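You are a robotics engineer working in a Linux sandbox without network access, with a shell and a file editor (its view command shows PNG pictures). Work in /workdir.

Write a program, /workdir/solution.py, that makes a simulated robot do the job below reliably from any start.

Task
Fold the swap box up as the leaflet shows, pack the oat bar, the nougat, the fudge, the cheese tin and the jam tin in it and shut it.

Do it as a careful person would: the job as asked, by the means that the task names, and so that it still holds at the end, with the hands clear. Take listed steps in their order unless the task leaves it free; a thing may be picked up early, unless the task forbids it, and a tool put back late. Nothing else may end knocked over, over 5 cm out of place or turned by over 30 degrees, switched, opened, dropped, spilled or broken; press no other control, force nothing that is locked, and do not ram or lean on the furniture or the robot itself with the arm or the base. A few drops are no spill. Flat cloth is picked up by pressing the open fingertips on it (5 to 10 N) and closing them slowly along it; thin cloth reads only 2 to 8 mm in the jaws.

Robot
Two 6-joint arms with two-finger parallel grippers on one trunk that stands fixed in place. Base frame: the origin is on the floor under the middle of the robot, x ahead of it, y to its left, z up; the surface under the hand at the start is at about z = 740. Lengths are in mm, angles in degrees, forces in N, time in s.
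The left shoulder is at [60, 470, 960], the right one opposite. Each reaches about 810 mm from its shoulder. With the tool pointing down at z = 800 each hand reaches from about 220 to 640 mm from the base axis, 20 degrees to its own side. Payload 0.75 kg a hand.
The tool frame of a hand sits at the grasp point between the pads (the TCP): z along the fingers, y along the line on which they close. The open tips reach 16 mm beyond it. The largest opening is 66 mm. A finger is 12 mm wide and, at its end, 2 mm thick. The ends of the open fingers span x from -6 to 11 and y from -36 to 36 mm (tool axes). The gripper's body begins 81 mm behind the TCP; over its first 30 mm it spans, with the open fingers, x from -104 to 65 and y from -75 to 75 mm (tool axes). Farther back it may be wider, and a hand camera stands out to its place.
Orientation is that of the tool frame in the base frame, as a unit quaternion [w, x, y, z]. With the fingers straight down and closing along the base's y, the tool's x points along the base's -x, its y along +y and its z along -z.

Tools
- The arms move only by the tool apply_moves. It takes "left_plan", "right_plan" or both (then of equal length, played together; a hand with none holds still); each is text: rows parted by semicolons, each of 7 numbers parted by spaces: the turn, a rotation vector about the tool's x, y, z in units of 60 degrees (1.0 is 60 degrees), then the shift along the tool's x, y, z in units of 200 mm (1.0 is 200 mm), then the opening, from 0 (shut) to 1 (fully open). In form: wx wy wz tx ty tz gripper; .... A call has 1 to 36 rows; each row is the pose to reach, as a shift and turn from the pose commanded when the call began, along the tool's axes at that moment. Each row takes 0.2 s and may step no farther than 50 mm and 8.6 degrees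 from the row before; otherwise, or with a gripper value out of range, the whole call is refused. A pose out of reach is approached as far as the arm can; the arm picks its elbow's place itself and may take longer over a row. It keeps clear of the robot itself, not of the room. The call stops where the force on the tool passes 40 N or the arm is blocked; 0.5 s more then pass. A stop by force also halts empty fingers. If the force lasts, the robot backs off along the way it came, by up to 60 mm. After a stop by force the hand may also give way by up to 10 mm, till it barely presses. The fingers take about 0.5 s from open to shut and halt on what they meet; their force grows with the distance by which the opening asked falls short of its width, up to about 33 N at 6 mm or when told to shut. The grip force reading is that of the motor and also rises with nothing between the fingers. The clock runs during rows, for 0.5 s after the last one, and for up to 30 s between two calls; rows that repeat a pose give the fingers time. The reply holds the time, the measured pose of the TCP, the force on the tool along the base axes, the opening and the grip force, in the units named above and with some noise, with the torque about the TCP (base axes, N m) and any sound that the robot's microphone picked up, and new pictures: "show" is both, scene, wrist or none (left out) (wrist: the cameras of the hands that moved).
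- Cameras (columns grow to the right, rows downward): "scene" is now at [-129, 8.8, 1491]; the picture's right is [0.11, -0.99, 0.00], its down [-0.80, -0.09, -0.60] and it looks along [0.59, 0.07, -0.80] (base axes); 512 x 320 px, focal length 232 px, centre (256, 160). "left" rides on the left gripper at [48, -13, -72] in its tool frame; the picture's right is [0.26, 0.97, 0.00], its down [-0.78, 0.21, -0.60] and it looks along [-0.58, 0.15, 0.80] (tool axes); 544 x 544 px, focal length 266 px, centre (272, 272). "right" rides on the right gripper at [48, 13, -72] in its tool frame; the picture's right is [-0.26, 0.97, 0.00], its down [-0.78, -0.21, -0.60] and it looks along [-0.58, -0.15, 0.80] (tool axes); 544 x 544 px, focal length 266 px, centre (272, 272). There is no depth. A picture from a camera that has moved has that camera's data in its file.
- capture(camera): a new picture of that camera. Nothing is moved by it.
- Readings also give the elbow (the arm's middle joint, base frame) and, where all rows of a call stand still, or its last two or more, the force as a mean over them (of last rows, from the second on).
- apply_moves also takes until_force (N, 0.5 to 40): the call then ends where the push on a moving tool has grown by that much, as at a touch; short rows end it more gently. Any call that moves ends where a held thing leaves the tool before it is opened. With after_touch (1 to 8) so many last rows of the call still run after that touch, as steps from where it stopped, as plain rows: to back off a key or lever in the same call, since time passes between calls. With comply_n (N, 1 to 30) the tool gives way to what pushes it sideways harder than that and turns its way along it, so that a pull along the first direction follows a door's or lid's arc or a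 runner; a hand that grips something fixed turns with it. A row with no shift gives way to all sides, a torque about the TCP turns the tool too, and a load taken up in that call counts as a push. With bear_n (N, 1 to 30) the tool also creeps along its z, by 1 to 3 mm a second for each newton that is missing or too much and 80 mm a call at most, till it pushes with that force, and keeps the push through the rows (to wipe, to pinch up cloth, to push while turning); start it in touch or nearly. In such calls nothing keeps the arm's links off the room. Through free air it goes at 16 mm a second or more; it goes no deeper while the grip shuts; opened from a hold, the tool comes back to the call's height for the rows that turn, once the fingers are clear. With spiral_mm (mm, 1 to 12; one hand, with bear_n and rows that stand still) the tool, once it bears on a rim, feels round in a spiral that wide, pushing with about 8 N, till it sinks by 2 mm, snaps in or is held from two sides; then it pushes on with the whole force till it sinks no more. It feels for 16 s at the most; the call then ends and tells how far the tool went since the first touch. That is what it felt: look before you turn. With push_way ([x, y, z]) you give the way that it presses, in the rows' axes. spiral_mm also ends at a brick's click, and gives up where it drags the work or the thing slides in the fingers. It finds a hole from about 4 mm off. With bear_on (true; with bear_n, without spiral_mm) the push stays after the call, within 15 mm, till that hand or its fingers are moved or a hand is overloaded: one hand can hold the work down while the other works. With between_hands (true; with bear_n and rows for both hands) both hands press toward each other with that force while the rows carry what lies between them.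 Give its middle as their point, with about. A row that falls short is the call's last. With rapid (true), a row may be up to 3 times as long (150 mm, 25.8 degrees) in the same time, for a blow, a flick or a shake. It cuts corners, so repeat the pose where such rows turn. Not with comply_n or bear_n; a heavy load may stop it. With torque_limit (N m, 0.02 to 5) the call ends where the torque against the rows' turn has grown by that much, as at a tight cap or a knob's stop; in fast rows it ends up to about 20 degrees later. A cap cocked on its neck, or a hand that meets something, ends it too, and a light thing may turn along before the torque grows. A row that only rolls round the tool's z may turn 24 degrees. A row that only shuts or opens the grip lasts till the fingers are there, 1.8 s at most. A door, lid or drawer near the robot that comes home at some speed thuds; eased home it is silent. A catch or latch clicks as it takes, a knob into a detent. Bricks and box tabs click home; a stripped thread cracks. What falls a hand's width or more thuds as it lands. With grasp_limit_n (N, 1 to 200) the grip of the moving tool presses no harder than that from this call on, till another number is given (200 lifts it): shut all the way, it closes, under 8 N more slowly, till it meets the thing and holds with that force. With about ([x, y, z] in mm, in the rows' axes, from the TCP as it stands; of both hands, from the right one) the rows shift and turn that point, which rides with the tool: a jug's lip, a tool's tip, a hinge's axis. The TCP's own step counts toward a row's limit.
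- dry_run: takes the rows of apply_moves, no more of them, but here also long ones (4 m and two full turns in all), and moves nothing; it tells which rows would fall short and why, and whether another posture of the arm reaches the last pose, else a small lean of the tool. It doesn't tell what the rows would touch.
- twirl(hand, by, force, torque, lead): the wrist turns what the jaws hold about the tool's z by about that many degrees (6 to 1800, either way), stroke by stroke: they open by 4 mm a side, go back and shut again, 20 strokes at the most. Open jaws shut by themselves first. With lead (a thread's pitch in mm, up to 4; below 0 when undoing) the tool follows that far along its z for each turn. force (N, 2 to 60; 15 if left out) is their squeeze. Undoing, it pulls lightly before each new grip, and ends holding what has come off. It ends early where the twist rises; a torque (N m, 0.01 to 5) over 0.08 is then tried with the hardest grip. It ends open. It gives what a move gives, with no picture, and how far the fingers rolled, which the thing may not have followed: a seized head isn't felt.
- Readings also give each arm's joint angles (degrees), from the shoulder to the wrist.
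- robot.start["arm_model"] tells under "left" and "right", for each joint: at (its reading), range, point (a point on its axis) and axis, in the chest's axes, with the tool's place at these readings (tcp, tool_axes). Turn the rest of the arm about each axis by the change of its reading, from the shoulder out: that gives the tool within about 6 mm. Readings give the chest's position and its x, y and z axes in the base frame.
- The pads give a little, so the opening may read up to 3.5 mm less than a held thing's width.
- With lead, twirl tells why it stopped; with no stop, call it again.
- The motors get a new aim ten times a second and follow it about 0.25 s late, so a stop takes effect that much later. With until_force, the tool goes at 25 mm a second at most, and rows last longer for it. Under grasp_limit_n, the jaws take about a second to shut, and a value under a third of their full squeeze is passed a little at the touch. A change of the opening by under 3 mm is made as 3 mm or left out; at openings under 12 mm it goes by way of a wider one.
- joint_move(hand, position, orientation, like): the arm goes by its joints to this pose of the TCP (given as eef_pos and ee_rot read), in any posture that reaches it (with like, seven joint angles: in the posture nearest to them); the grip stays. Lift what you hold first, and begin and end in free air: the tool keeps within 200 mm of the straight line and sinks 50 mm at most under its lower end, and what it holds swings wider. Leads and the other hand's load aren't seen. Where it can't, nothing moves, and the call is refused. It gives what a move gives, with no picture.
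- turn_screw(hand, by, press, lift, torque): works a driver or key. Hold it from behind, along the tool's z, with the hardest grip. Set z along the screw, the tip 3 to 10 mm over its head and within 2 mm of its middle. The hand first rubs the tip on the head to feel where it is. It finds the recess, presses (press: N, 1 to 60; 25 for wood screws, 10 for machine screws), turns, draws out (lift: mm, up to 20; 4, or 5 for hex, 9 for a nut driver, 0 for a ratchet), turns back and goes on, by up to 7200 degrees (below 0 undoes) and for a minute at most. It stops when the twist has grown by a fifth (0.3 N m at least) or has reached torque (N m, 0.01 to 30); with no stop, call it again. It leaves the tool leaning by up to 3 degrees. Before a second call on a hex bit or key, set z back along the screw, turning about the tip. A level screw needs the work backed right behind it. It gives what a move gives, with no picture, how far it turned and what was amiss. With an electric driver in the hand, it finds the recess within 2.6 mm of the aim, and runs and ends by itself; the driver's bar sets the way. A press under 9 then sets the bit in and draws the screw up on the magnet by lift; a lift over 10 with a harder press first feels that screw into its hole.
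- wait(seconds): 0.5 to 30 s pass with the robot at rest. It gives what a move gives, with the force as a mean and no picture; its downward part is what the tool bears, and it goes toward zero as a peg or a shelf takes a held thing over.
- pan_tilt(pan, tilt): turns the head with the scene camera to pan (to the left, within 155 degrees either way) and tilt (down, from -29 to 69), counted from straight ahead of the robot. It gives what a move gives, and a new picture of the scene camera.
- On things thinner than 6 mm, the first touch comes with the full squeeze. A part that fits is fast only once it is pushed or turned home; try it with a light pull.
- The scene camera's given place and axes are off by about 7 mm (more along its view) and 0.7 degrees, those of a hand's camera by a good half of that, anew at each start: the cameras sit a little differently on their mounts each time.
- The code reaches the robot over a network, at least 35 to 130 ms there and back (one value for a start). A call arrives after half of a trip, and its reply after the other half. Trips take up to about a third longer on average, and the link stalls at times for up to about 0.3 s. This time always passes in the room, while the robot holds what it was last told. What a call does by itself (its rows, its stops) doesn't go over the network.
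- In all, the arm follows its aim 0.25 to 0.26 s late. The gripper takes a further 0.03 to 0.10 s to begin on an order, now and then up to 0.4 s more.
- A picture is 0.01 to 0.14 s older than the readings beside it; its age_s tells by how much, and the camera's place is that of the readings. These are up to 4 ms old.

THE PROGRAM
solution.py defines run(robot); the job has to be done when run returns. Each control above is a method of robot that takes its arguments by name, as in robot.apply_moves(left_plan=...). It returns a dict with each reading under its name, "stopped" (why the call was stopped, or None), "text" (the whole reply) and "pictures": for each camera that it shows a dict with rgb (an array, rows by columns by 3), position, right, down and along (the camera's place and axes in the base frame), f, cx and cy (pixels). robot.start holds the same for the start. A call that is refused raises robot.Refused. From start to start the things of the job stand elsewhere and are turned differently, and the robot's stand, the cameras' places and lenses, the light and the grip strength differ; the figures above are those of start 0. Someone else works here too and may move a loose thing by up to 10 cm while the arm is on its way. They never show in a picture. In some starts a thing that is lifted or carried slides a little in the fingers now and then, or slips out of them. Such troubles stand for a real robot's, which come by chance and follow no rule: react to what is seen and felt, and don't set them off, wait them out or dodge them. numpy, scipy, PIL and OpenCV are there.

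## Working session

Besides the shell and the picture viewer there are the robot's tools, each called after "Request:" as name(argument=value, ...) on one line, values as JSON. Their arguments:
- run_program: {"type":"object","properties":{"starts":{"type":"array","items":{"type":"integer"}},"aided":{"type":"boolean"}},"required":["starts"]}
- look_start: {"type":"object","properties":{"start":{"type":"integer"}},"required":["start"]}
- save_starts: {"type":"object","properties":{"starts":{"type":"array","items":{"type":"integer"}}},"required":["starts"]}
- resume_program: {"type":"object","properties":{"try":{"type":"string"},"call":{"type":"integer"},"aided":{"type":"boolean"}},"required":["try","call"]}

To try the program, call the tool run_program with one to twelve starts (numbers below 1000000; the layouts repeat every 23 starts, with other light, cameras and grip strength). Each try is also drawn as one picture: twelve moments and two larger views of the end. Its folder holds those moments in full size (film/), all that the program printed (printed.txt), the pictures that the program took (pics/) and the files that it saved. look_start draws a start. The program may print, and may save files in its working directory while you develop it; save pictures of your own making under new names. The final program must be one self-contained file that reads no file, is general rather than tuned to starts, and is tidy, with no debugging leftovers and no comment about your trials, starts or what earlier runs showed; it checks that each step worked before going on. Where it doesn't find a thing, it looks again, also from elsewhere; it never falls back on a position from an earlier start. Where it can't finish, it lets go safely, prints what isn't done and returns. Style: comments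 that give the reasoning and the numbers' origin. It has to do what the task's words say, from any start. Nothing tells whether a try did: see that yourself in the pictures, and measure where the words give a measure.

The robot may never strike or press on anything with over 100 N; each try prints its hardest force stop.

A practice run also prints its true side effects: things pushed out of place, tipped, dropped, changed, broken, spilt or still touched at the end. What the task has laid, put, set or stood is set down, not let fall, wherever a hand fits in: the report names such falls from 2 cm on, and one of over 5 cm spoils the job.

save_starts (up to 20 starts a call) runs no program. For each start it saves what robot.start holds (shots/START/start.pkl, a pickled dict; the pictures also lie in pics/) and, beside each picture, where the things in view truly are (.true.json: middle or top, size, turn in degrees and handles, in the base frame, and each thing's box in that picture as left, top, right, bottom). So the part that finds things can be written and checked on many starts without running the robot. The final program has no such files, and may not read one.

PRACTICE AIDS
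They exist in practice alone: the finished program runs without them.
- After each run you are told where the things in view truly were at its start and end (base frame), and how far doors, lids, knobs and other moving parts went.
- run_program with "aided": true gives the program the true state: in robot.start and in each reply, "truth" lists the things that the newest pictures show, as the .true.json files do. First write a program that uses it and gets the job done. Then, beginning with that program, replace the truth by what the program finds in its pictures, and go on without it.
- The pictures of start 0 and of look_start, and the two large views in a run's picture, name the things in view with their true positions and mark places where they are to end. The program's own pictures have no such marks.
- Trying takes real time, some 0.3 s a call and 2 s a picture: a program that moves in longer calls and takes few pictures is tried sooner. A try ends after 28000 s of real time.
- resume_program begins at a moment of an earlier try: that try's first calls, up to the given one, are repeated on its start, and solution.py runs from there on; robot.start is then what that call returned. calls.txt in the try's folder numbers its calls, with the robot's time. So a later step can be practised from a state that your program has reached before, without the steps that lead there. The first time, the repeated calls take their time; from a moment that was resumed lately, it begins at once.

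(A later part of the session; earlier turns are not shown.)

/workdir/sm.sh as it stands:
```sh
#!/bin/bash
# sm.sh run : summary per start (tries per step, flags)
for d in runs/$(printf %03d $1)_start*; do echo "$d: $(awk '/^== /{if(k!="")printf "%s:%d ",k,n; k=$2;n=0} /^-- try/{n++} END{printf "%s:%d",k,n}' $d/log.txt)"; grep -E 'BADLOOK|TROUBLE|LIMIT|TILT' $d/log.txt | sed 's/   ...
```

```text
start 16: the program ran to its end; ended at 1347 s after 849 calls; force stops 0; side effects: none; picture: runs/084_start16/film.png
truly, at the start (base frame, mm): swap box middle [429.0, 89.0, 741.0], turned 19.0 degrees; oat bar middle [303.0, -207.0, 749.0], turned -64.0 degrees; swap box inside top [428.0, 91.0, 743.0], turned 19.0 degrees; nougat middle [416.0, -202.0, 749.0], turned -101.0 degrees; fudge middle [519.0, -162.0, 748.0], turned -79.0 degrees; cheese tin middle [287.0, -335.0, 749.0], turned -91.0 degrees; jam tin middle [402.0, -308.0, 749.0], turned -83.0 degrees; swap box left side middle [309.0, 49.0, 741.0], turned to 0.0 degrees (shut 90.0, open 0.0); swap box left front ear middle [347.0, -63.0, 741.0], turned to -0.0 degrees (shut 90.0, open 0.0); napkin middle [439.0, -580.0, 758.0], its own corners [[389.0, -492.0, 746.0], [350.0, -663.0, 746.0], [529.0, -679.0, 754.0], [530.0, -508.0, 746.0]], 34% lying open; wooden tray middle [440.0, -580.0, 755.0], turned -90.0 degrees; swap box left back ear middle [273.0, 158.0, 741.0], turned to 0.0 degrees (shut 90.0, open 0.0); swap box front wall middle [466.0, -21.0, 741.0], turned to -0.0 degrees (shut 90.0, open 0.0); swap box wall top middle [475.0, -48.0, 741.0], turned to -0.0 degrees (shut 90.0, open 0.0); swap box inner wall middle [484.0, -73.0, 741.0], turned to 0.0 degrees (shut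 90.0, open 0.0); swap box back wall middle [392.0, 199.0, 741.0], turned to -0.0 degrees (shut 90.0, open 0.0)
truly, at the end (base frame, mm): swap box middle [337.0, 48.0, 741.0], turned 3.0 degrees; oat bar middle [280.0, 80.0, 752.0], turned -87.0 degrees; swap box inside top [337.0, 50.0, 743.0], turned 3.0 degrees; nougat middle [392.0, 91.0, 752.0], turned -87.0 degrees; fudge middle [332.0, 91.0, 751.0], turned -87.0 degrees; cheese tin middle [295.0, 1.0, 752.0], turned -88.0 degrees; jam tin middle [385.0, 9.0, 752.0], turned -80.0 degrees; swap box wall top middle [342.0, -40.0, 791.0], turned to 84.0 degrees (shut 90.0, open 0.0); swap box front wall middle [342.0, -44.0, 766.0], turned to 89.5 degrees (shut 90.0, open 0.0); swap box inner wall middle [342.0, -37.0, 767.0], turned to 96.1 degrees (shut 90.0, open 0.0); swap box lid flap middle [341.0, -32.0, 764.0], turned to 83.9 degrees (shut 90.0, open 0.0); swap box lid middle [336.0, 55.0, 787.0], turned to 94.6 degrees (shut 90.0, open 0.0); swap box right side middle [438.0, 54.0, 766.0], turned to 89.6 degrees (shut 90.0, open 0.0); swap box right lid wing middle [433.0, 58.0, 768.0], turned to 91.2 degrees (shut 90.0, open 0.0); swap box left side middle [236.0, 42.0, 766.0], turned to 91.3 degrees (shut 90.0, open 0.0); swap box left lid wing middle [240.0, 47.0, 768.0], turned to 91.5 degrees (shut 90.0, open 0.0)
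truly, parts that move: swap box left side turns from 90 (shut) to 0 (open) degrees: 0 at the start, 0 to 161.5 on the way, 91.3 at the end; swap box left front ear turns from 90 (shut) to 0 (open) degrees: -0 at the start, -78.8 to 172 on the way, 89.6 at the end; swap box left back ear turns from 90 (shut) to 0 (open) degrees: 0 at the start, -78.8 to 172 on the way, 89.5 at the end; swap box front wall turns from 90 (shut) to 0 (open) degrees: -0 at the start, -1.5 to 90.8 on the way, 89.5 at the end; swap box wall top turns from 90 (shut) to 0 (open) degrees: -0 at the start, -0.7 to 98.1 on the way, 84 at the end; swap box inner wall turns from 90 (shut) to 0 (open) degrees: 0 at the start, -0.3 to 110.5 on the way, 96.1 at the end; swap box back wall turns from 90 (shut) to 0 (open) degrees: -0 at the start, -2.3 to 90.6 on the way, 87.6 at the end; swap box right front ear turns from 90 (shut) to 0 (open) degrees: -0 at the start, -77.3 to 172 on the way, 89.6 at the end
DONE

start 17: the program ran to its end; ended at 1407 s after 876 calls; force stops 0; side effects: none; picture: runs/084_start17/film.png
truly, at the start (base frame, mm): swap box middle [365.0, 109.0, 741.0], turned 3.0 degrees; oat bar middle [303.0, -180.0, 749.0], turned -77.0 degrees; swap box inside top [365.0, 110.0, 743.0], turned 3.0 degrees; nougat middle [379.0, -160.0, 749.0], turned -72.0 degrees; fudge middle [495.0, -215.0, 748.0], turned -59.0 degrees; cheese tin middle [310.0, -304.0, 749.0], turned -93.0 degrees; jam tin middle [448.0, -318.0, 749.0], turned -84.0 degrees; swap box front wall middle [372.0, -8.0, 741.0], turned to -0.0 degrees (shut 90.0, open 0.0); swap box wall top middle [373.0, -35.0, 741.0], turned to -0.0 degrees (shut 90.0, open 0.0); swap box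 inner wall middle [375.0, -63.0, 741.0], turned to 0.0 degrees (shut 90.0, open 0.0); swap box left front ear middle [246.0, -16.0, 741.0], turned to -0.0 degrees (shut 90.0, open 0.0); swap box left side middle [239.0, 101.0, 741.0], turned to 0.0 degrees (shut 90.0, open 0.0); swap box right front ear middle [498.0, -2.0, 741.0], turned to -0.0 degrees (shut 90.0, open 0.0); swap box right side middle [491.0, 116.0, 741.0], turned to 0.0 degrees (shut 90.0, open 0.0); swap box back wall middle [359.0, 225.0, 741.0], turned to -0.0 degrees (shut 90.0, open 0.0); swap box left back ear middle [233.0, 217.0, 741.0], turned to 0.0 degrees (shut 90.0, open 0.0)
truly, at the end (base frame, mm): swap box middle [341.0, 47.0, 741.0], turned 3.0 degrees; oat bar middle [279.0, 80.0, 752.0], turned -89.0 degrees; swap box inside top [341.0, 48.0, 743.0], turned 3.0 degrees; nougat middle [391.0, 91.0, 752.0], turned -88.0 degrees; fudge middle [338.0, 88.0, 751.0], turned -87.0 degrees; cheese tin middle [295.0, -3.0, 752.0], turned -92.0 degrees; jam tin middle [385.0, 1.0, 752.0], turned -82.0 degrees; swap box wall top middle [345.0, -42.0, 791.0], turned to 86.6 degrees (shut 90.0, open 0.0); swap box front wall middle [345.0, -45.0, 766.0], turned to 89.4 degrees (shut 90.0, open 0.0); swap box inner wall middle [345.0, -38.0, 767.0], turned to 92.6 degrees (shut 90.0, open 0.0); swap box lid flap middle [345.0, -33.0, 764.0], turned to 85.2 degrees (shut 90.0, open 0.0); swap box lid middle [341.0, 54.0, 787.0], turned to 94.6 degrees (shut 90.0, open 0.0); swap box right side middle [442.0, 51.0, 766.0], turned to 91.2 degrees (shut 90.0, open 0.0); swap box right lid wing middle [437.0, 56.0, 768.0], turned to 92.8 degrees (shut 90.0, open 0.0); swap box left side middle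 [239.0, 42.0, 766.0], turned to 89.6 degrees (shut 90.0, open 0.0); swap box left lid wing middle [245.0, 47.0, 768.0], turned to 93.6 degrees (shut 90.0, open 0.0)
truly, parts that move: swap box front wall turns from 90 (shut) to 0 (open) degrees: -0 at the start, -1.1 to 91 on the way, 89.4 at the end; swap box wall top turns from 90 (shut) to 0 (open) degrees: -0 at the start, -0.7 to 98.1 on the way, 86.6 at the end; swap box inner wall turns from 90 (shut) to 0 (open) degrees: 0 at the start, -0.4 to 112 on the way, 92.6 at the end; swap box left front ear turns from 90 (shut) to 0 (open) degrees: -0 at the start, -76.3 to 172.1 on the way, 89.6 at the end; swap box left side turns from 90 (shut) to 0 (open) degrees: 0 at the start, 0 to 160.1 on the way, 89.6 at the end; swap box right front ear turns from 90 (shut) to 0 (open) degrees: -0 at the start, -78.4 to 172 on the way, 89.6 at the end; swap box right side turns from 90 (shut) to 0 (open) degrees: 0 at the start, 0 to 161.1 on the way, 91.2 at the end; swap box back wall turns from 90 (shut) to 0 (open) degrees: -0 at the start, -2.9 to 90.6 on the way, 87.6 at the end
Backing off: stopped in row 4 (left hand): the arm was blocked; the commanded pose is now the measured one
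Backing off: the fudge isn't in the jaws
DONE

start 18: the program ran to its end; ended at 1338 s after 857 calls; force stops 0; side effects: none; picture: runs/084_start18/film.png
truly, at the start (base frame, mm): swap box middle [444.0, 33.0, 741.0], turned 7.0 degrees; oat bar middle [258.0, -183.0, 749.0], turned -91.0 degrees; swap box inside top [444.0, 35.0, 743.0], turned 7.0 degrees; nougat middle [348.0, -227.0, 749.0], turned -106.0 degrees; fudge middle [440.0, -228.0, 748.0], turned -103.0 degrees; cheese tin middle [393.0, -323.0, 749.0], turned -124.0 degrees; jam tin middle [543.0, -304.0, 749.0], turned -102.0 degrees; swap box left side middle [319.0, 17.0, 741.0], turned to 0.0 degrees (shut 90.0, open 0.0); swap box left back ear middle [304.0, 132.0, 741.0], turned to 0.0 degrees (shut 90.0, open 0.0); swap box left front ear middle [334.0, -100.0, 741.0], turned to -0.0 degrees (shut 90.0, open 0.0); napkin middle [439.0, -580.0, 758.0], its own corners [[389.0, -492.0, 746.0], [350.0, -663.0, 746.0], [529.0, -679.0, 754.0], [530.0, -508.0, 746.0]], 34% lying open; swap box inner wall middle [466.0, -137.0, 741.0], turned to 0.0 degrees (shut 90.0, open 0.0); wooden tray middle [440.0, -580.0, 755.0], turned -90.0 degrees; swap box back wall middle [429.0, 149.0, 741.0], turned to -0.0 degrees (shut 90.0, open 0.0); swap box wall top middle [463.0, -110.0, 741.0], turned to -0.0 degrees (shut 90.0, open 0.0); swap box front wall middle [459.0, -82.0, 741.0], turned to -0.0 degrees (shut 90.0, open 0.0)
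truly, at the end (base frame, mm): swap box middle [329.0, 44.0, 741.0], turned 2.0 degrees; oat bar middle [273.0, 69.0, 752.0], turned -88.0 degrees; swap box inside top [329.0, 46.0, 743.0], turned 2.0 degrees; nougat middle [384.0, 82.0, 752.0], turned -88.0 degrees; fudge middle [328.0, 82.0, 751.0], turned -88.0 degrees; cheese tin middle [289.0, -6.0, 752.0], turned -121.0 degrees; jam tin middle [377.0, -3.0, 752.0], turned -100.0 degrees; swap box wall top middle [333.0, -44.0, 791.0], turned to 83.1 degrees (shut 90.0, open 0.0); swap box front wall middle [333.0, -48.0, 766.0], turned to 89.5 degrees (shut 90.0, open 0.0); swap box inner wall middle [333.0, -40.0, 767.0], turned to 96.0 degrees (shut 90.0, open 0.0); swap box lid flap middle [333.0, -36.0, 764.0], turned to 85.2 degrees (shut 90.0, open 0.0); swap box lid middle [329.0, 51.0, 787.0], turned to 94.5 degrees (shut 90.0, open 0.0); swap box right side middle [430.0, 48.0, 766.0], turned to 91.3 degrees (shut 90.0, open 0.0); swap box right lid wing middle [425.0, 52.0, 768.0], turned to 92.8 degrees (shut 90.0, open 0.0); swap box left side middle [228.0, 40.0, 766.0], turned to 90.0 degrees (shut 90.0, open 0.0); swap box left lid wing middle [232.0, 45.0, 768.0], turned to 88.9 degrees (shut 90.0, open 0.0)
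truly, parts that move: swap box left side turns from 90 (shut) to 0 (open) degrees: 0 at the start, 0 to 159.7 on the way, 90 at the end; swap box left back ear turns from 90 (shut) to 0 (open) degrees: 0 at the start, -74 to 172 on the way, 89.4 at the end; swap box left front ear turns from 90 (shut) to 0 (open) degrees: -0 at the start, -74.1 to 172.1 on the way, 89.6 at the end; swap box inner wall turns from 90 (shut) to 0 (open) degrees: 0 at the start, -0.2 to 111.2 on the way, 96 at the end; swap box back wall turns from 90 (shut) to 0 (open) degrees: -0 at the start, -2.3 to 90.6 on the way, 87.6 at the end; swap box wall top turns from 90 (shut) to 0 (open) degrees: -0 at the start, -0.6 to 98.7 on the way, 83.1 at the end; swap box front wall turns from 90 (shut) to 0 (open) degrees: -0 at the start, -0.3 to 91 on the way, 89.5 at the end; swap box right front ear turns from 90 (shut) to 0 (open) degrees: -0 at the start, -78.8 to 172 on the way, 89.6 at the end
Backing off: stopped in row 5 (left hand): the arm was blocked; the commanded pose is now the measured one
DONE

start 19: the program ran to its end; ended at 1476 s after 954 calls; force stops 0; side effects: none; picture: runs/084_start19/film.png
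truly, at the start (base frame, mm): swap box middle [399.0, 43.0, 741.0], turned -6.0 degrees; oat bar middle [251.0, -218.0, 749.0], turned -101.0 degrees; swap box inside top [399.0, 45.0, 743.0], turned -6.0 degrees; nougat middle [337.0, -236.0, 749.0], turned -87.0 degrees; fudge middle [445.0, -271.0, 748.0], turned -67.0 degrees; cheese tin middle [318.0, -361.0, 749.0], turned -91.0 degrees; jam tin middle [529.0, -291.0, 749.0], turned -75.0 degrees; napkin middle [439.0, -580.0, 758.0], its own corners [[389.0, -492.0, 746.0], [350.0, -663.0, 746.0], [529.0, -679.0, 754.0], [530.0, -508.0, 746.0]], 34% lying open; wooden tray middle [440.0, -580.0, 755.0], turned -90.0 degrees; swap box left side middle [274.0, 56.0, 741.0], turned to 0.0 degrees (shut 90.0, open 0.0); swap box front wall middle [388.0, -72.0, 741.0], turned to -0.0 degrees (shut 90.0, open 0.0); swap box left front ear middle [262.0, -61.0, 741.0], turned to -0.0 degrees (shut 90.0, open 0.0); swap box wall top middle [385.0, -100.0, 741.0], turned to -0.0 degrees (shut 90.0, open 0.0); swap box back wall middle [410.0, 159.0, 741.0], turned to -0.0 degrees (shut 90.0, open 0.0); swap box left back ear middle [285.0, 171.0, 741.0], turned to 0.0 degrees (shut 90.0, open 0.0); swap box inner wall middle [383.0, -127.0, 741.0], turned to 0.0 degrees (shut 90.0, open 0.0)
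truly, at the end (base frame, mm): swap box middle [332.0, 54.0, 741.0], turned 3.0 degrees; swap box wall top middle [337.0, -35.0, 791.0], turned to 83.5 degrees (shut 90.0, open 0.0); swap box front wall middle [337.0, -38.0, 766.0], turned to 89.5 degrees (shut 90.0, open 0.0); swap box inner wall middle [336.0, -31.0, 767.0], turned to 95.8 degrees (shut 90.0, open 0.0); swap box lid middle [332.0, 61.0, 787.0], turned to 94.6 degrees (shut 90.0, open 0.0); swap box right side middle [434.0, 58.0, 766.0], turned to 89.6 degrees (shut 90.0, open 0.0); swap box left side middle [231.0, 49.0, 766.0], turned to 89.8 degrees (shut 90.0, open 0.0); swap box left lid wing middle [236.0, 53.0, 768.0], turned to 91.8 degrees (shut 90.0, open 0.0); swap box back wall middle [328.0, 146.0, 766.0], turned to 87.6 degrees (shut 90.0, open 0.0); video camera middle [380.0, 550.0, 780.0], turned -90.0 degrees; swap box left back ear middle [254.0, 138.0, 766.0], turned to 89.4 degrees (shut 90.0, open 0.0); napkin middle [439.0, -580.0, 758.0], its own corners [[389.0, -492.0, 746.0], [350.0, -663.0, 746.0], [529.0, -679.0, 754.0], [530.0, -508.0, 746.0]], 34% lying open; wooden tray middle [440.0, -580.0, 755.0], turned -90.0 degrees; box leaflet middle [716.0, 155.0, 873.0], turned -94.0 degrees
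truly, parts that move: swap box left side turns from 90 (shut) to 0 (open) degrees: 0 at the start, 0 to 161.2 on the way, 89.8 at the end; swap box front wall turns from 90 (shut) to 0 (open) degrees: -0 at the start, -0.2 to 91.4 on the way, 89.5 at the end; swap box left front ear turns from 90 (shut) to 0 (open) degrees: -0 at the start, -78.8 to 172 on the way, 89.6 at the end; swap box wall top turns from 90 (shut) to 0 (open) degrees: -0 at the start, -0.3 to 97.5 on the way, 83.5 at the end; swap box back wall turns from 90 (shut) to 0 (open) degrees: -0 at the start, -2.8 to 90.6 on the way, 87.6 at the end; swap box left back ear turns from 90 (shut) to 0 (open) degrees: 0 at the start, -78.8 to 172 on the way, 89.4 at the end; swap box inner wall turns from 90 (shut) to 0 (open) degrees: 0 at the start, 0 to 110.5 on the way, 95.8 at the end; swap box right front ear turns from 90 (shut) to 0 (open) degrees: -0 at the start, -75.7 to 172 on the way, 89.6 at the end
Backing off: stopped in row 4 (left hand): the arm was blocked; the commanded pose is now the measured one
Backing off: the fudge isn't in the jaws
Backing off: the fudge isn't in the jaws
Backing off: stopped in row 12 (right hand): the held thing left the tool; the commanded pose is now the measured one
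DONE

start 1: the program ran to its end; ended at 1354 s after 860 calls; force stops 0; side effects: none; picture: runs/084_start1/film.png
truly, at the start (base frame, mm): swap box middle [375.0, 21.0, 741.0], turned -6.0 degrees; oat bar middle [285.0, -239.0, 749.0], turned -89.0 degrees; swap box inside top [375.0, 23.0, 743.0], turned -6.0 degrees; nougat middle [383.0, -270.0, 749.0], turned -87.0 degrees; fudge middle [439.0, -239.0, 748.0], turned -87.0 degrees; cheese tin middle [260.0, -341.0, 749.0], turned -115.0 degrees; jam tin middle [499.0, -335.0, 749.0], turned -45.0 degrees; swap box front wall middle [363.0, -95.0, 741.0], turned to -0.0 degrees (shut 90.0, open 0.0); swap box left side middle [250.0, 34.0, 741.0], turned to 0.0 degrees (shut 90.0, open 0.0); swap box wall top middle [360.0, -122.0, 741.0], turned to -0.0 degrees (shut 90.0, open 0.0); swap box left front ear middle [238.0, -83.0, 741.0], turned to -0.0 degrees (shut 90.0, open 0.0); swap box back wall middle [387.0, 137.0, 741.0], turned to -0.0 degrees (shut 90.0, open 0.0); swap box inner wall middle [357.0, -150.0, 741.0], turned to 0.0 degrees (shut 90.0, open 0.0); swap box right side middle [501.0, 8.0, 741.0], turned to 0.0 degrees (shut 90.0, open 0.0); swap box right front ear middle [488.0, -109.0, 741.0], turned to -0.0 degrees (shut 90.0, open 0.0); swap box left back ear middle [262.0, 149.0, 741.0], turned to 0.0 degrees (shut 90.0, open 0.0)
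truly, at the end (base frame, mm): swap box middle [339.0, 46.0, 741.0], turned 2.0 degrees; oat bar middle [279.0, 80.0, 752.0], turned -90.0 degrees; swap box inside top [339.0, 48.0, 743.0], turned 2.0 degrees; nougat middle [392.0, 86.0, 752.0], turned -88.0 degrees; fudge middle [335.0, 90.0, 751.0], turned -90.0 degrees; cheese tin middle [294.0, -1.0, 752.0], turned -144.0 degrees; jam tin middle [384.0, 2.0, 752.0], turned -44.0 degrees; swap box wall top middle [342.0, -42.0, 791.0], turned to 78.0 degrees (shut 90.0, open 0.0); swap box front wall middle [342.0, -45.0, 766.0], turned to 89.6 degrees (shut 90.0, open 0.0); swap box inner wall middle [342.0, -38.0, 768.0], turned to 101.0 degrees (shut 90.0, open 0.0); swap box lid flap middle [342.0, -34.0, 764.0], turned to 85.2 degrees (shut 90.0, open 0.0); swap box lid middle [339.0, 53.0, 787.0], turned to 94.6 degrees (shut 90.0, open 0.0); swap box right side middle [441.0, 49.0, 766.0], turned to 89.6 degrees (shut 90.0, open 0.0); swap box right lid wing middle [435.0, 53.0, 768.0], turned to 92.4 degrees (shut 90.0, open 0.0); swap box left side middle [238.0, 44.0, 766.0], turned to 89.6 degrees (shut 90.0, open 0.0); swap box left lid wing middle [243.0, 48.0, 768.0], turned to 91.8 degrees (shut 90.0, open 0.0)
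truly, parts that move: swap box front wall turns from 90 (shut) to 0 (open) degrees: -0 at the start, -2.1 to 91.6 on the way, 89.6 at the end; swap box left side turns from 90 (shut) to 0 (open) degrees: 0 at the start, 0 to 159.7 on the way, 89.6 at the end; swap box wall top turns from 90 (shut) to 0 (open) degrees: -0 at the start, -0.6 to 90.1 on the way, 78 at the end; swap box left front ear turns from 90 (shut) to 0 (open) degrees: -0 at the start, -74.4 to 172 on the way, 89.9 at the end; swap box back wall turns from 90 (shut) to 0 (open) degrees: -0 at the start, -2.9 to 90.6 on the way, 87.6 at the end; swap box inner wall turns from 90 (shut) to 0 (open) degrees: 0 at the start, -0.2 to 111 on the way, 101 at the end; swap box right side turns from 90 (shut) to 0 (open) degrees: 0 at the start, 0 to 160.4 on the way, 89.6 at the end; swap box right front ear turns from 90 (shut) to 0 (open) degrees: -0 at the start, -76.5 to 172 on the way, 89.6 at the end
DONE

start 10: the program ran to its end; ended at 1299 s after 779 calls; force stops 0; side effects: none; picture: runs/084_start10/film.png
truly, at the start (base frame, mm): swap box middle [351.0, 58.0, 741.0], turned 3.0 degrees; oat bar middle [240.0, -220.0, 749.0], turned -102.0 degrees; swap box inside top [351.0, 60.0, 743.0], turned 3.0 degrees; nougat middle [355.0, -246.0, 749.0], turned -90.0 degrees; fudge middle [501.0, -231.0, 748.0], turned -64.0 degrees; cheese tin middle [230.0, -323.0, 749.0], turned -104.0 degrees; jam tin middle [429.0, -332.0, 749.0], turned -100.0 degrees; swap box left front ear middle [232.0, -66.0, 741.0], turned to -0.0 degrees (shut 90.0, open 0.0); swap box front wall middle [358.0, -58.0, 741.0], turned to -0.0 degrees (shut 90.0, open 0.0); swap box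 left side middle [226.0, 51.0, 741.0], turned to 0.0 degrees (shut 90.0, open 0.0); swap box wall top middle [359.0, -86.0, 741.0], turned to -0.0 degrees (shut 90.0, open 0.0); swap box inner wall middle [361.0, -113.0, 741.0], turned to 0.0 degrees (shut 90.0, open 0.0); swap box left back ear middle [219.0, 167.0, 741.0], turned to 0.0 degrees (shut 90.0, open 0.0); swap box back wall middle [345.0, 174.0, 741.0], turned to -0.0 degrees (shut 90.0, open 0.0); swap box right front ear middle [484.0, -52.0, 741.0], turned to -0.0 degrees (shut 90.0, open 0.0); swap box right side middle [477.0, 65.0, 741.0], turned to 0.0 degrees (shut 90.0, open 0.0)
truly, at the end (base frame, mm): swap box middle [336.0, 45.0, 741.0], turned 1.0 degrees; oat bar middle [280.0, 81.0, 752.0], turned -89.0 degrees; swap box inside top [336.0, 46.0, 743.0], turned 1.0 degrees; nougat middle [391.0, 85.0, 752.0], turned -89.0 degrees; fudge middle [335.0, 91.0, 751.0], turned -89.0 degrees; cheese tin middle [297.0, 0.0, 752.0], turned 167.0 degrees; jam tin middle [385.0, 4.0, 752.0], turned -99.0 degrees; swap box wall top middle [338.0, -44.0, 791.0], turned to 82.9 degrees (shut 90.0, open 0.0); swap box front wall middle [338.0, -47.0, 766.0], turned to 89.5 degrees (shut 90.0, open 0.0); swap box inner wall middle [338.0, -40.0, 767.0], turned to 96.2 degrees (shut 90.0, open 0.0); swap box lid flap middle [338.0, -35.0, 764.0], turned to 85.1 degrees (shut 90.0, open 0.0); swap box lid middle [336.0, 52.0, 787.0], turned to 94.6 degrees (shut 90.0, open 0.0); swap box right side middle [438.0, 47.0, 766.0], turned to 89.6 degrees (shut 90.0, open 0.0); swap box right lid wing middle [432.0, 51.0, 768.0], turned to 92.6 degrees (shut 90.0, open 0.0); swap box left side middle [235.0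, 42.0, 766.0], turned to 90.8 degrees (shut 90.0, open 0.0); swap box left lid wing middle [240.0, 47.0, 768.0], turned to 92.6 degrees (shut 90.0, open 0.0)
truly, parts that move: swap box left front ear turns from 90 (shut) to 0 (open) degrees: -0 at the start, -73.5 to 172 on the way, 89.6 at the end; swap box front wall turns from 90 (shut) to 0 (open) degrees: -0 at the start, -0.2 to 90.8 on the way, 89.5 at the end; swap box left side turns from 90 (shut) to 0 (open) degrees: 0 at the start, 0 to 159.5 on the way, 90.8 at the end; swap box wall top turns from 90 (shut) to 0 (open) degrees: -0 at the start, -0.4 to 98.2 on the way, 82.9 at the end; swap box inner wall turns from 90 (shut) to 0 (open) degrees: 0 at the start, -0.1 to 109.6 on the way, 96.2 at the end; swap box left back ear turns from 90 (shut) to 0 (open) degrees: 0 at the start, -73.5 to 172 on the way, 89.5 at the end; swap box back wall turns from 90 (shut) to 0 (open) degrees: -0 at the start, -2.2 to 90.6 on the way, 87.6 at the end; swap box right front ear turns from 90 (shut) to 0 (open) degrees: -0 at the start, -78.8 to 172 on the way, 89.6 at the end
DONE
```

```bash
cd /workdir && ./sm.sh 84 2>&1 | head -120
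```

```text
runs/084_start1: 0:1 1:2 2:2 3:2 4:2 5:2 6:2 7:2 8:2 9:1 10:2 11:2 12:1 13:1 14:1 15:1 16:1 17:1 18:1 DONE:0
#326 twist_ear:1520<ear L e[-10 -8 -2] F[0 -3 6] w2.2 Rs=88 Rfe=-21 fw=4 bw=-3 TILT4
#434 look [342 85 3] d[0.9 1. 0.2] 103/106 10/10 134/137 fw:91/90 wt:93/77 iw:97/102 BADLOOK
#468 back_wall:1737 R e[-2 -1 1] F[10 7 -5] w8.4 bw=-2 box[404 30 2] TILT19
#469 back_wall:1740 L e[-1 0 -3] F[7 1 0] w65.5 TILT19
#470 back_wall:1741 L e[3 -2 3] F[2 0 3] w65.5 TILT19
runs/084_start10: 0:1 1:2 2:2 3:2 4:2 5:2 6:2 7:2 8:1 9:1 10:2 11:2 12:1 13:1 14:1 15:1 16:1 17:1 18:1 DONE:0
#270 twist_ear:1520<ear L e[-10 -10 -3] F[8 -12 7] w2.0 Rs=88 Rfe=-22 fw=4 TILT4
#271 twist_ear:1523<ear L e[12 5 1] F[19 -20 -9] w11.0 Rfe=1 fw=2 box[321 127 2] TILT3
#397 back_wall:1737 R e[-3 2 -2] F[11 10 -6] w8.4 bw=-2 box[400 32 2] TILT19
#398 back_wall:1740 L e[1 0 -1] F[8 2 0] w66.0 TILT19
#399 back_wall:1741 L e[3 -2 2] F[2 1 3] w66.0 TILT19
runs/084_start12: 0:1 1:2 2:2 3:2 4:2 5:2 6:4 7:2 8:1 9:1 10:2 11:2 12:1 13:1 14:8
#303 twist_ear:1520<ear L e[-10 -8 -2] F[-7 4 4] w1.9 Rs=88 Rfe=-21 fw=3 bw=-3 TILT3
#304 twist_ear:1523<ear L e[16 4 7] F[20 -22 -6] w9.6 Rfe=2 wt=5 box[319 127 2] TILT4
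#305 twist_ear:1524<ear L e[-5 -54 14] F[-10 11 1] w11.2 Rs=84 bw=-1 box[318 128 -4] TILT5 !!stopped in row 4 (left hand): the arm was blocked; the co
#305 TROUBLE stopped in row 4 (left hand): the arm was blocked; the commanded pose is now the measured one ['twist_ear:1524', 'ear']
#351 twist_ear:1523<ear L e[13 3 4] F[16 -21 -8] w9.9 Rs=87 Rfe=2 wt=4 box[317 121 3] TILT3
#352 TROUBLE stopped in row 4 (left hand): the arm was blocked; the commanded pose is now the measured one ['twist_ear:1524', 'ear']
#373 twist_ear:1524<ear L e[-6 -7 0] F[-11 7 -2] w4.7 Rs=83 Rfe=144 fw=3 TILT4
#495 back_wall:1740 L e[1 -1 1] F[7 1 1] w65.7 wt=84 bw=-4 box[394 32 3] TILT19
runs/084_start13: 0:1 1:2 2:2 3:2 4:2 5:2 6:3 7:2 8:1 9:1 10:2 11:2 12:1 13:1 14:1 15:1 16:1 17:1 18:1 DONE:0
#282 twist_ear:1520<ear L e[-11 -5 -1] F[-6 5 7] w2.0 Rs=88 Rfe=-21 fw=4 bw=-3 TILT4
#283 twist_ear:1523<ear L e[14 6 5] F[19 -23 -8] w10.5 Rfe=2 fw=2 box[325 118 6] TILT3
#284 TROUBLE stopped in row 4 (left hand): the arm was blocked; the commanded pose is now the measured one ['twist_ear:1524', 'ear']
#436 back_wall:1737 R e[-1 3 0] F[11 9 -6] w8.3 box[407 25 2] TILT20
#437 back_wall:1740 L e[-1 -1 -3] F[7 0 -1] w66.0 TILT20
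#438 back_wall:1741 L e[3 -2 1] F[2 1 3] w66.0 TILT20
runs/084_start14: 0:1 1:2 2:2 3:2 4:2 5:2 6:3 7:2 8:1 9:1 10:2 11:2 12:1 13:1 14:1 15:1 16:1 17:1 18:1 DONE:0
#277 twist_ear:1520<ear L e[-9 -9 -1] F[1 -5 8] w2.0 Rs=88 Rfe=-22 fw=5 TILT5
#278 twist_ear:1523<ear L e[16 3 6] F[17 -19 -7] w10.5 Rfe=2 fw=2 wt=3 box[315 119 2] TILT3
#279 TROUBLE stopped in row 4 (left hand): the arm was blocked; the commanded pose is now the measured one ['twist_ear:1524', 'ear']
#440 back_wall:1737 R e[-1 3 -1] F[11 10 -6] w8.5 bw=-2 box[394 29 2] TILT20
#441 back_wall:1740 L e[1 0 -4] F[8 1 0] w66.0 TILT20
#442 back_wall:1741 L e[2 -3 2] F[1 1 4] w66.0 TILT20
runs/084_start15: 0:1 1:2 2:2 3:2 4:2 5:2 6:2 7:3 8:1 9:1 10:2 11:2 12:1 13:2 14:3 15:1 16:1 17:1 18:1 DONE:0
#305 twist_ear:1520<ear L e[-9 -7 -2] F[2 -6 8] w2.2 Rs=88 Rfe=-23 fw=5 TILT5
#306 twist_ear:1523<ear L e[13 2 5] F[11 -10 -9] w11.0 Rfe=2 fw=2 wt=3 box[323 121 -1] TILT3
#347 TROUBLE stopped in row 3 (left hand): the force on the tool passed its limit at 40 N  ['drag:1278', 'bring', 'brace']
#464 back_wall:1737 R e[-1 4 -2] F[10 8 -7] w8.4 bw=-2 box[397 35 2] TILT20
#465 back_wall:1740 L e[2 0 0] F[7 1 2] w66.0 TILT20
#466 back_wall:1741 L e[-2 4 0] F[2 1 4] w66.0 TILT20
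#605 TROUBLE the nougat isn't in the jaws ['pack:1886']
#619 TROUBLE the nougat isn't in the jaws ['pack:1886']
runs/084_start16: 0:1 1:2 2:2 3:2 4:2 5:2 6:2 7:2 8:1 9:1 10:2 11:2 12:1 13:1 14:1 15:1 16:1 17:1 18:1 DONE:0
#305 twist_ear:1520<ear L e[-9 -3 -4] F[-9 8 6] w2.0 Rs=87 Rfe=-21 fw=2 TILT3
#306 twist_ear:1523<ear L e[2 1 -4] F[14 -17 -7] w2.0 Rs=92 Rfe=40 fw=0 wt=5 TILT5
#307 twist_ear:1524<ear L e[-6 -5 2] F[-5 1 2] w5.6 Rs=83 Rfe=143 fw=3 wt=2 bw=-2 box[322 127 5] TILT4
#458 back_wall:1737 R e[2 4 -2] F[10 9 -6] w8.6 bw=-2 box[396 34 3] TILT19
#459 back_wall:1740 L e[-2 5 -5] F[8 1 1] w66.0 TILT19
#460 back_wall:1741 L e[0 0 3] F[1 1 3] w66.0 TILT19
runs/084_start17: 0:1 1:2 2:2 3:2 4:2 5:2 6:3 7:2 8:1 9:1 10:2 11:2 12:1 13:1 14:1 15:2 16:1 17:1 18:1 DONE:0
#291 twist_ear:1520<ear L e[-13 -6 -3] F[-13 10 5] w1.9 Rs=89 Rfe=-21 fw=4 bw=-3 TILT4
#292 twist_ear:1523<ear L e[15 5 5] F[19 -21 -7] w9.7 Rfe=2 wt=4 box[322 126 -1] TILT4
#293 twist_ear:1524<ear L e[-7 -53 13] F[-9 9 1] w10.8 Rs=85 fw=2 bw=-1 box[321 126 -6] TILT5 !!stopped in row 4 (left hand): the arm was blocked; the
#293 TROUBLE stopped in row 4 (left hand): the arm was blocked; the commanded pose is now the measured one ['twist_ear:1524', 'ear']
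#340 twist_ear:1523<ear L e[-3 -2 -2] F[10 -16 -8] w1.9 Rfe=39 wt=3 TILT3
#465 back_wall:1737 R e[-1 1 0] F[10 8 -6] w8.4 bw=-2 box[395 29 2] TILT20
#466 back_wall:1740 L e[-1 -1 -3] F[7 0 1] w65.9 TILT20
#467 back_wall:1741 L e[0 1 2] F[1 0 3] w65.9 TILT20
runs/084_start18: 0:1 1:2 2:2 3:2 4:3 5:2 6:2 7:2 8:1 9:1 10:2 11:2 12:1 13:1 14:1 15:1 16:1 17:1 18:1 DONE:0
#203 TROUBLE stopped in row 5 (left hand): the arm was blocked; the commanded pose is now the measured one ['twist_ear:1524', 'ear']
#319 twist_ear:1520<ear L e[-11 -6 -3] F[-8 8 5] w1.8 Rs=88 Rfe=-21 fw=2 TILT3
#320 twist_ear:1523<ear L e[0 0 -2] F[15 -21 -8] w1.8 Rs=92 Rfe=37 fw=1 wt=5 TILT5
#464 back_wall:1737 R e[0 4 1] F[12 8 -6] w8.4 bw=-2 box[394 28 2] TILT20
#465 back_wall:1740 L e[3 0 1] F[8 1 0] w65.8 TILT20
#466 back_wall:1741 L e[0 4 1] F[1 0 3] w65.8 TILT20
runs/084_start19: 0:1 1:2 2:2 3:2 4:2 5:2 6:3 7:2 8:1 9:1 10:2 11:2 12:1 13:1 14:1 15:4 16:1 17:1 18:2 DONE:0
#302 twist_ear:1520<ear L e[-11 -5 -4] F[2 -6 6] w2.0 Rs=87 Rfe=-21 fw=4 bw=-3 TILT4
#303 twist_ear:1523<ear L e[12 5 2] F[19 -22 -8] w10.6 Rfe=2 fw=2 wt=5 box[318 129 2] TILT3
#304 twist_ear:1524<ear L e[-7 -49 9] F[-8 9 0] w12.0 bw=-0 box[319 131 -3] TILT3 !!stopped in row 4 (left hand): the arm was blocked; the commanded p
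#304 TROUBLE stopped in row 4 (left hand): the arm was blocked; the commanded pose is now the measured one ['twist_ear:1524', 'ear']
#350 twist_ear:1523<ear L e[12 5 1] F[8 -9 -9] w10.4 Rs=87 Rfe=2 wt=2 box[319 125 2] TILT3
#351 twist_ear:1524<ear L e[-6 -8 1] F[-7 3 4] w4.5 Rs=83 Rfe=144 fw=4 box[330 120 -1] TILT4
#478 back_wall:1737 R e[-1 5 -1] F[10 9 -6] w8.4 bw=-2 box[396 36 2] TILT20
#479 back_wall:1740 L e[0 0 1] F[7 1 0] w66.0 TILT20
runs/084_start6: 0:1 1:2 2:2 3:2 4:2 5:2 6:2 7:2 8:1 9:1 10:2 11:2 12:1 13:1 14:1 15:1 16:1 17:1 18:1 DONE:0
#282 twist_ear:1520<ear L e[-11 -5 -4] F[0 -4 7] w2.1 Rs=88 Rfe=-21 fw=3 TILT3
#283 twist_ear:1523<ear L e[17 2 7] F[22 -24 -8] w11.2 Rfe=2 wt=5 box[320 124 1] TILT4
#284 twist_ear:1524<ear L e[-5 -9 3] F[-9 5 1] w5.5 Rs=82 Rfe=142 fw=6 wt=2 bw=-2 TILT6
#288 look [331 133 0] d[2.8 8.7 -0.9] 73/87 66/100 4/19 Rs:87/83 Rfe:65/74 BADLOOK
#429 back_wall:1737 R e[-1 1 -2] F[10 9 -6] w8.3 bw=-2 box[395 26 3] TILT19
#430 back_wall:1740 L e[-2 0 -1] F[7 1 0] w66.0 TILT19
#431 back_wall:1741 L e[0 1 2] F[1 1 2] w66.0 TILT19
runs/084_start7: 0:1 1:2 2:2 3:2 4:2 5:2 6:3 7:2 8:1 9:1 10:2 11:2 12:1 13:1 14:3 15:1 16:1 17:1 18:2 DONE:0
#200 look [426 116 3] d[0.5 0.6 -0.2] 159/160 183/183 10/10 Ls:92/85 Lfe:93/94 BADLOOK
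#255 twist_ear:1520<ear L e[-10 -9 1] F[-2 -1 6] w2.0 Rs=88 Rfe=-21 fw=4 bw=-3 TILT4
#256 twist_ear:1523<ear L e[14 2 5] F[4 -4 -9] w9.7 Rfe=1 box[321 119 5] TILT3
#257 TROUBLE stopped in row 4 (left hand): the arm was blocked; the commanded pose is now the measured one ['twist_ear:1524', 'ear']
#348 look [337 85 -1] d[-4.2 -1.7 -0.7] 92/98 11/15 BADLOOK
#399 back_wall:1737 R e[0 4 -3] F[11 8 -6] w8.3 box[395 31 3] TILT20
#400 back_wall:1740 L e[-2 0 3] F[6 0 0] w65.5 bw=-2 TILT20
#401 back_wall:1741 L e[4 -2 3] F[1 1 3] w65.5 TILT20
```

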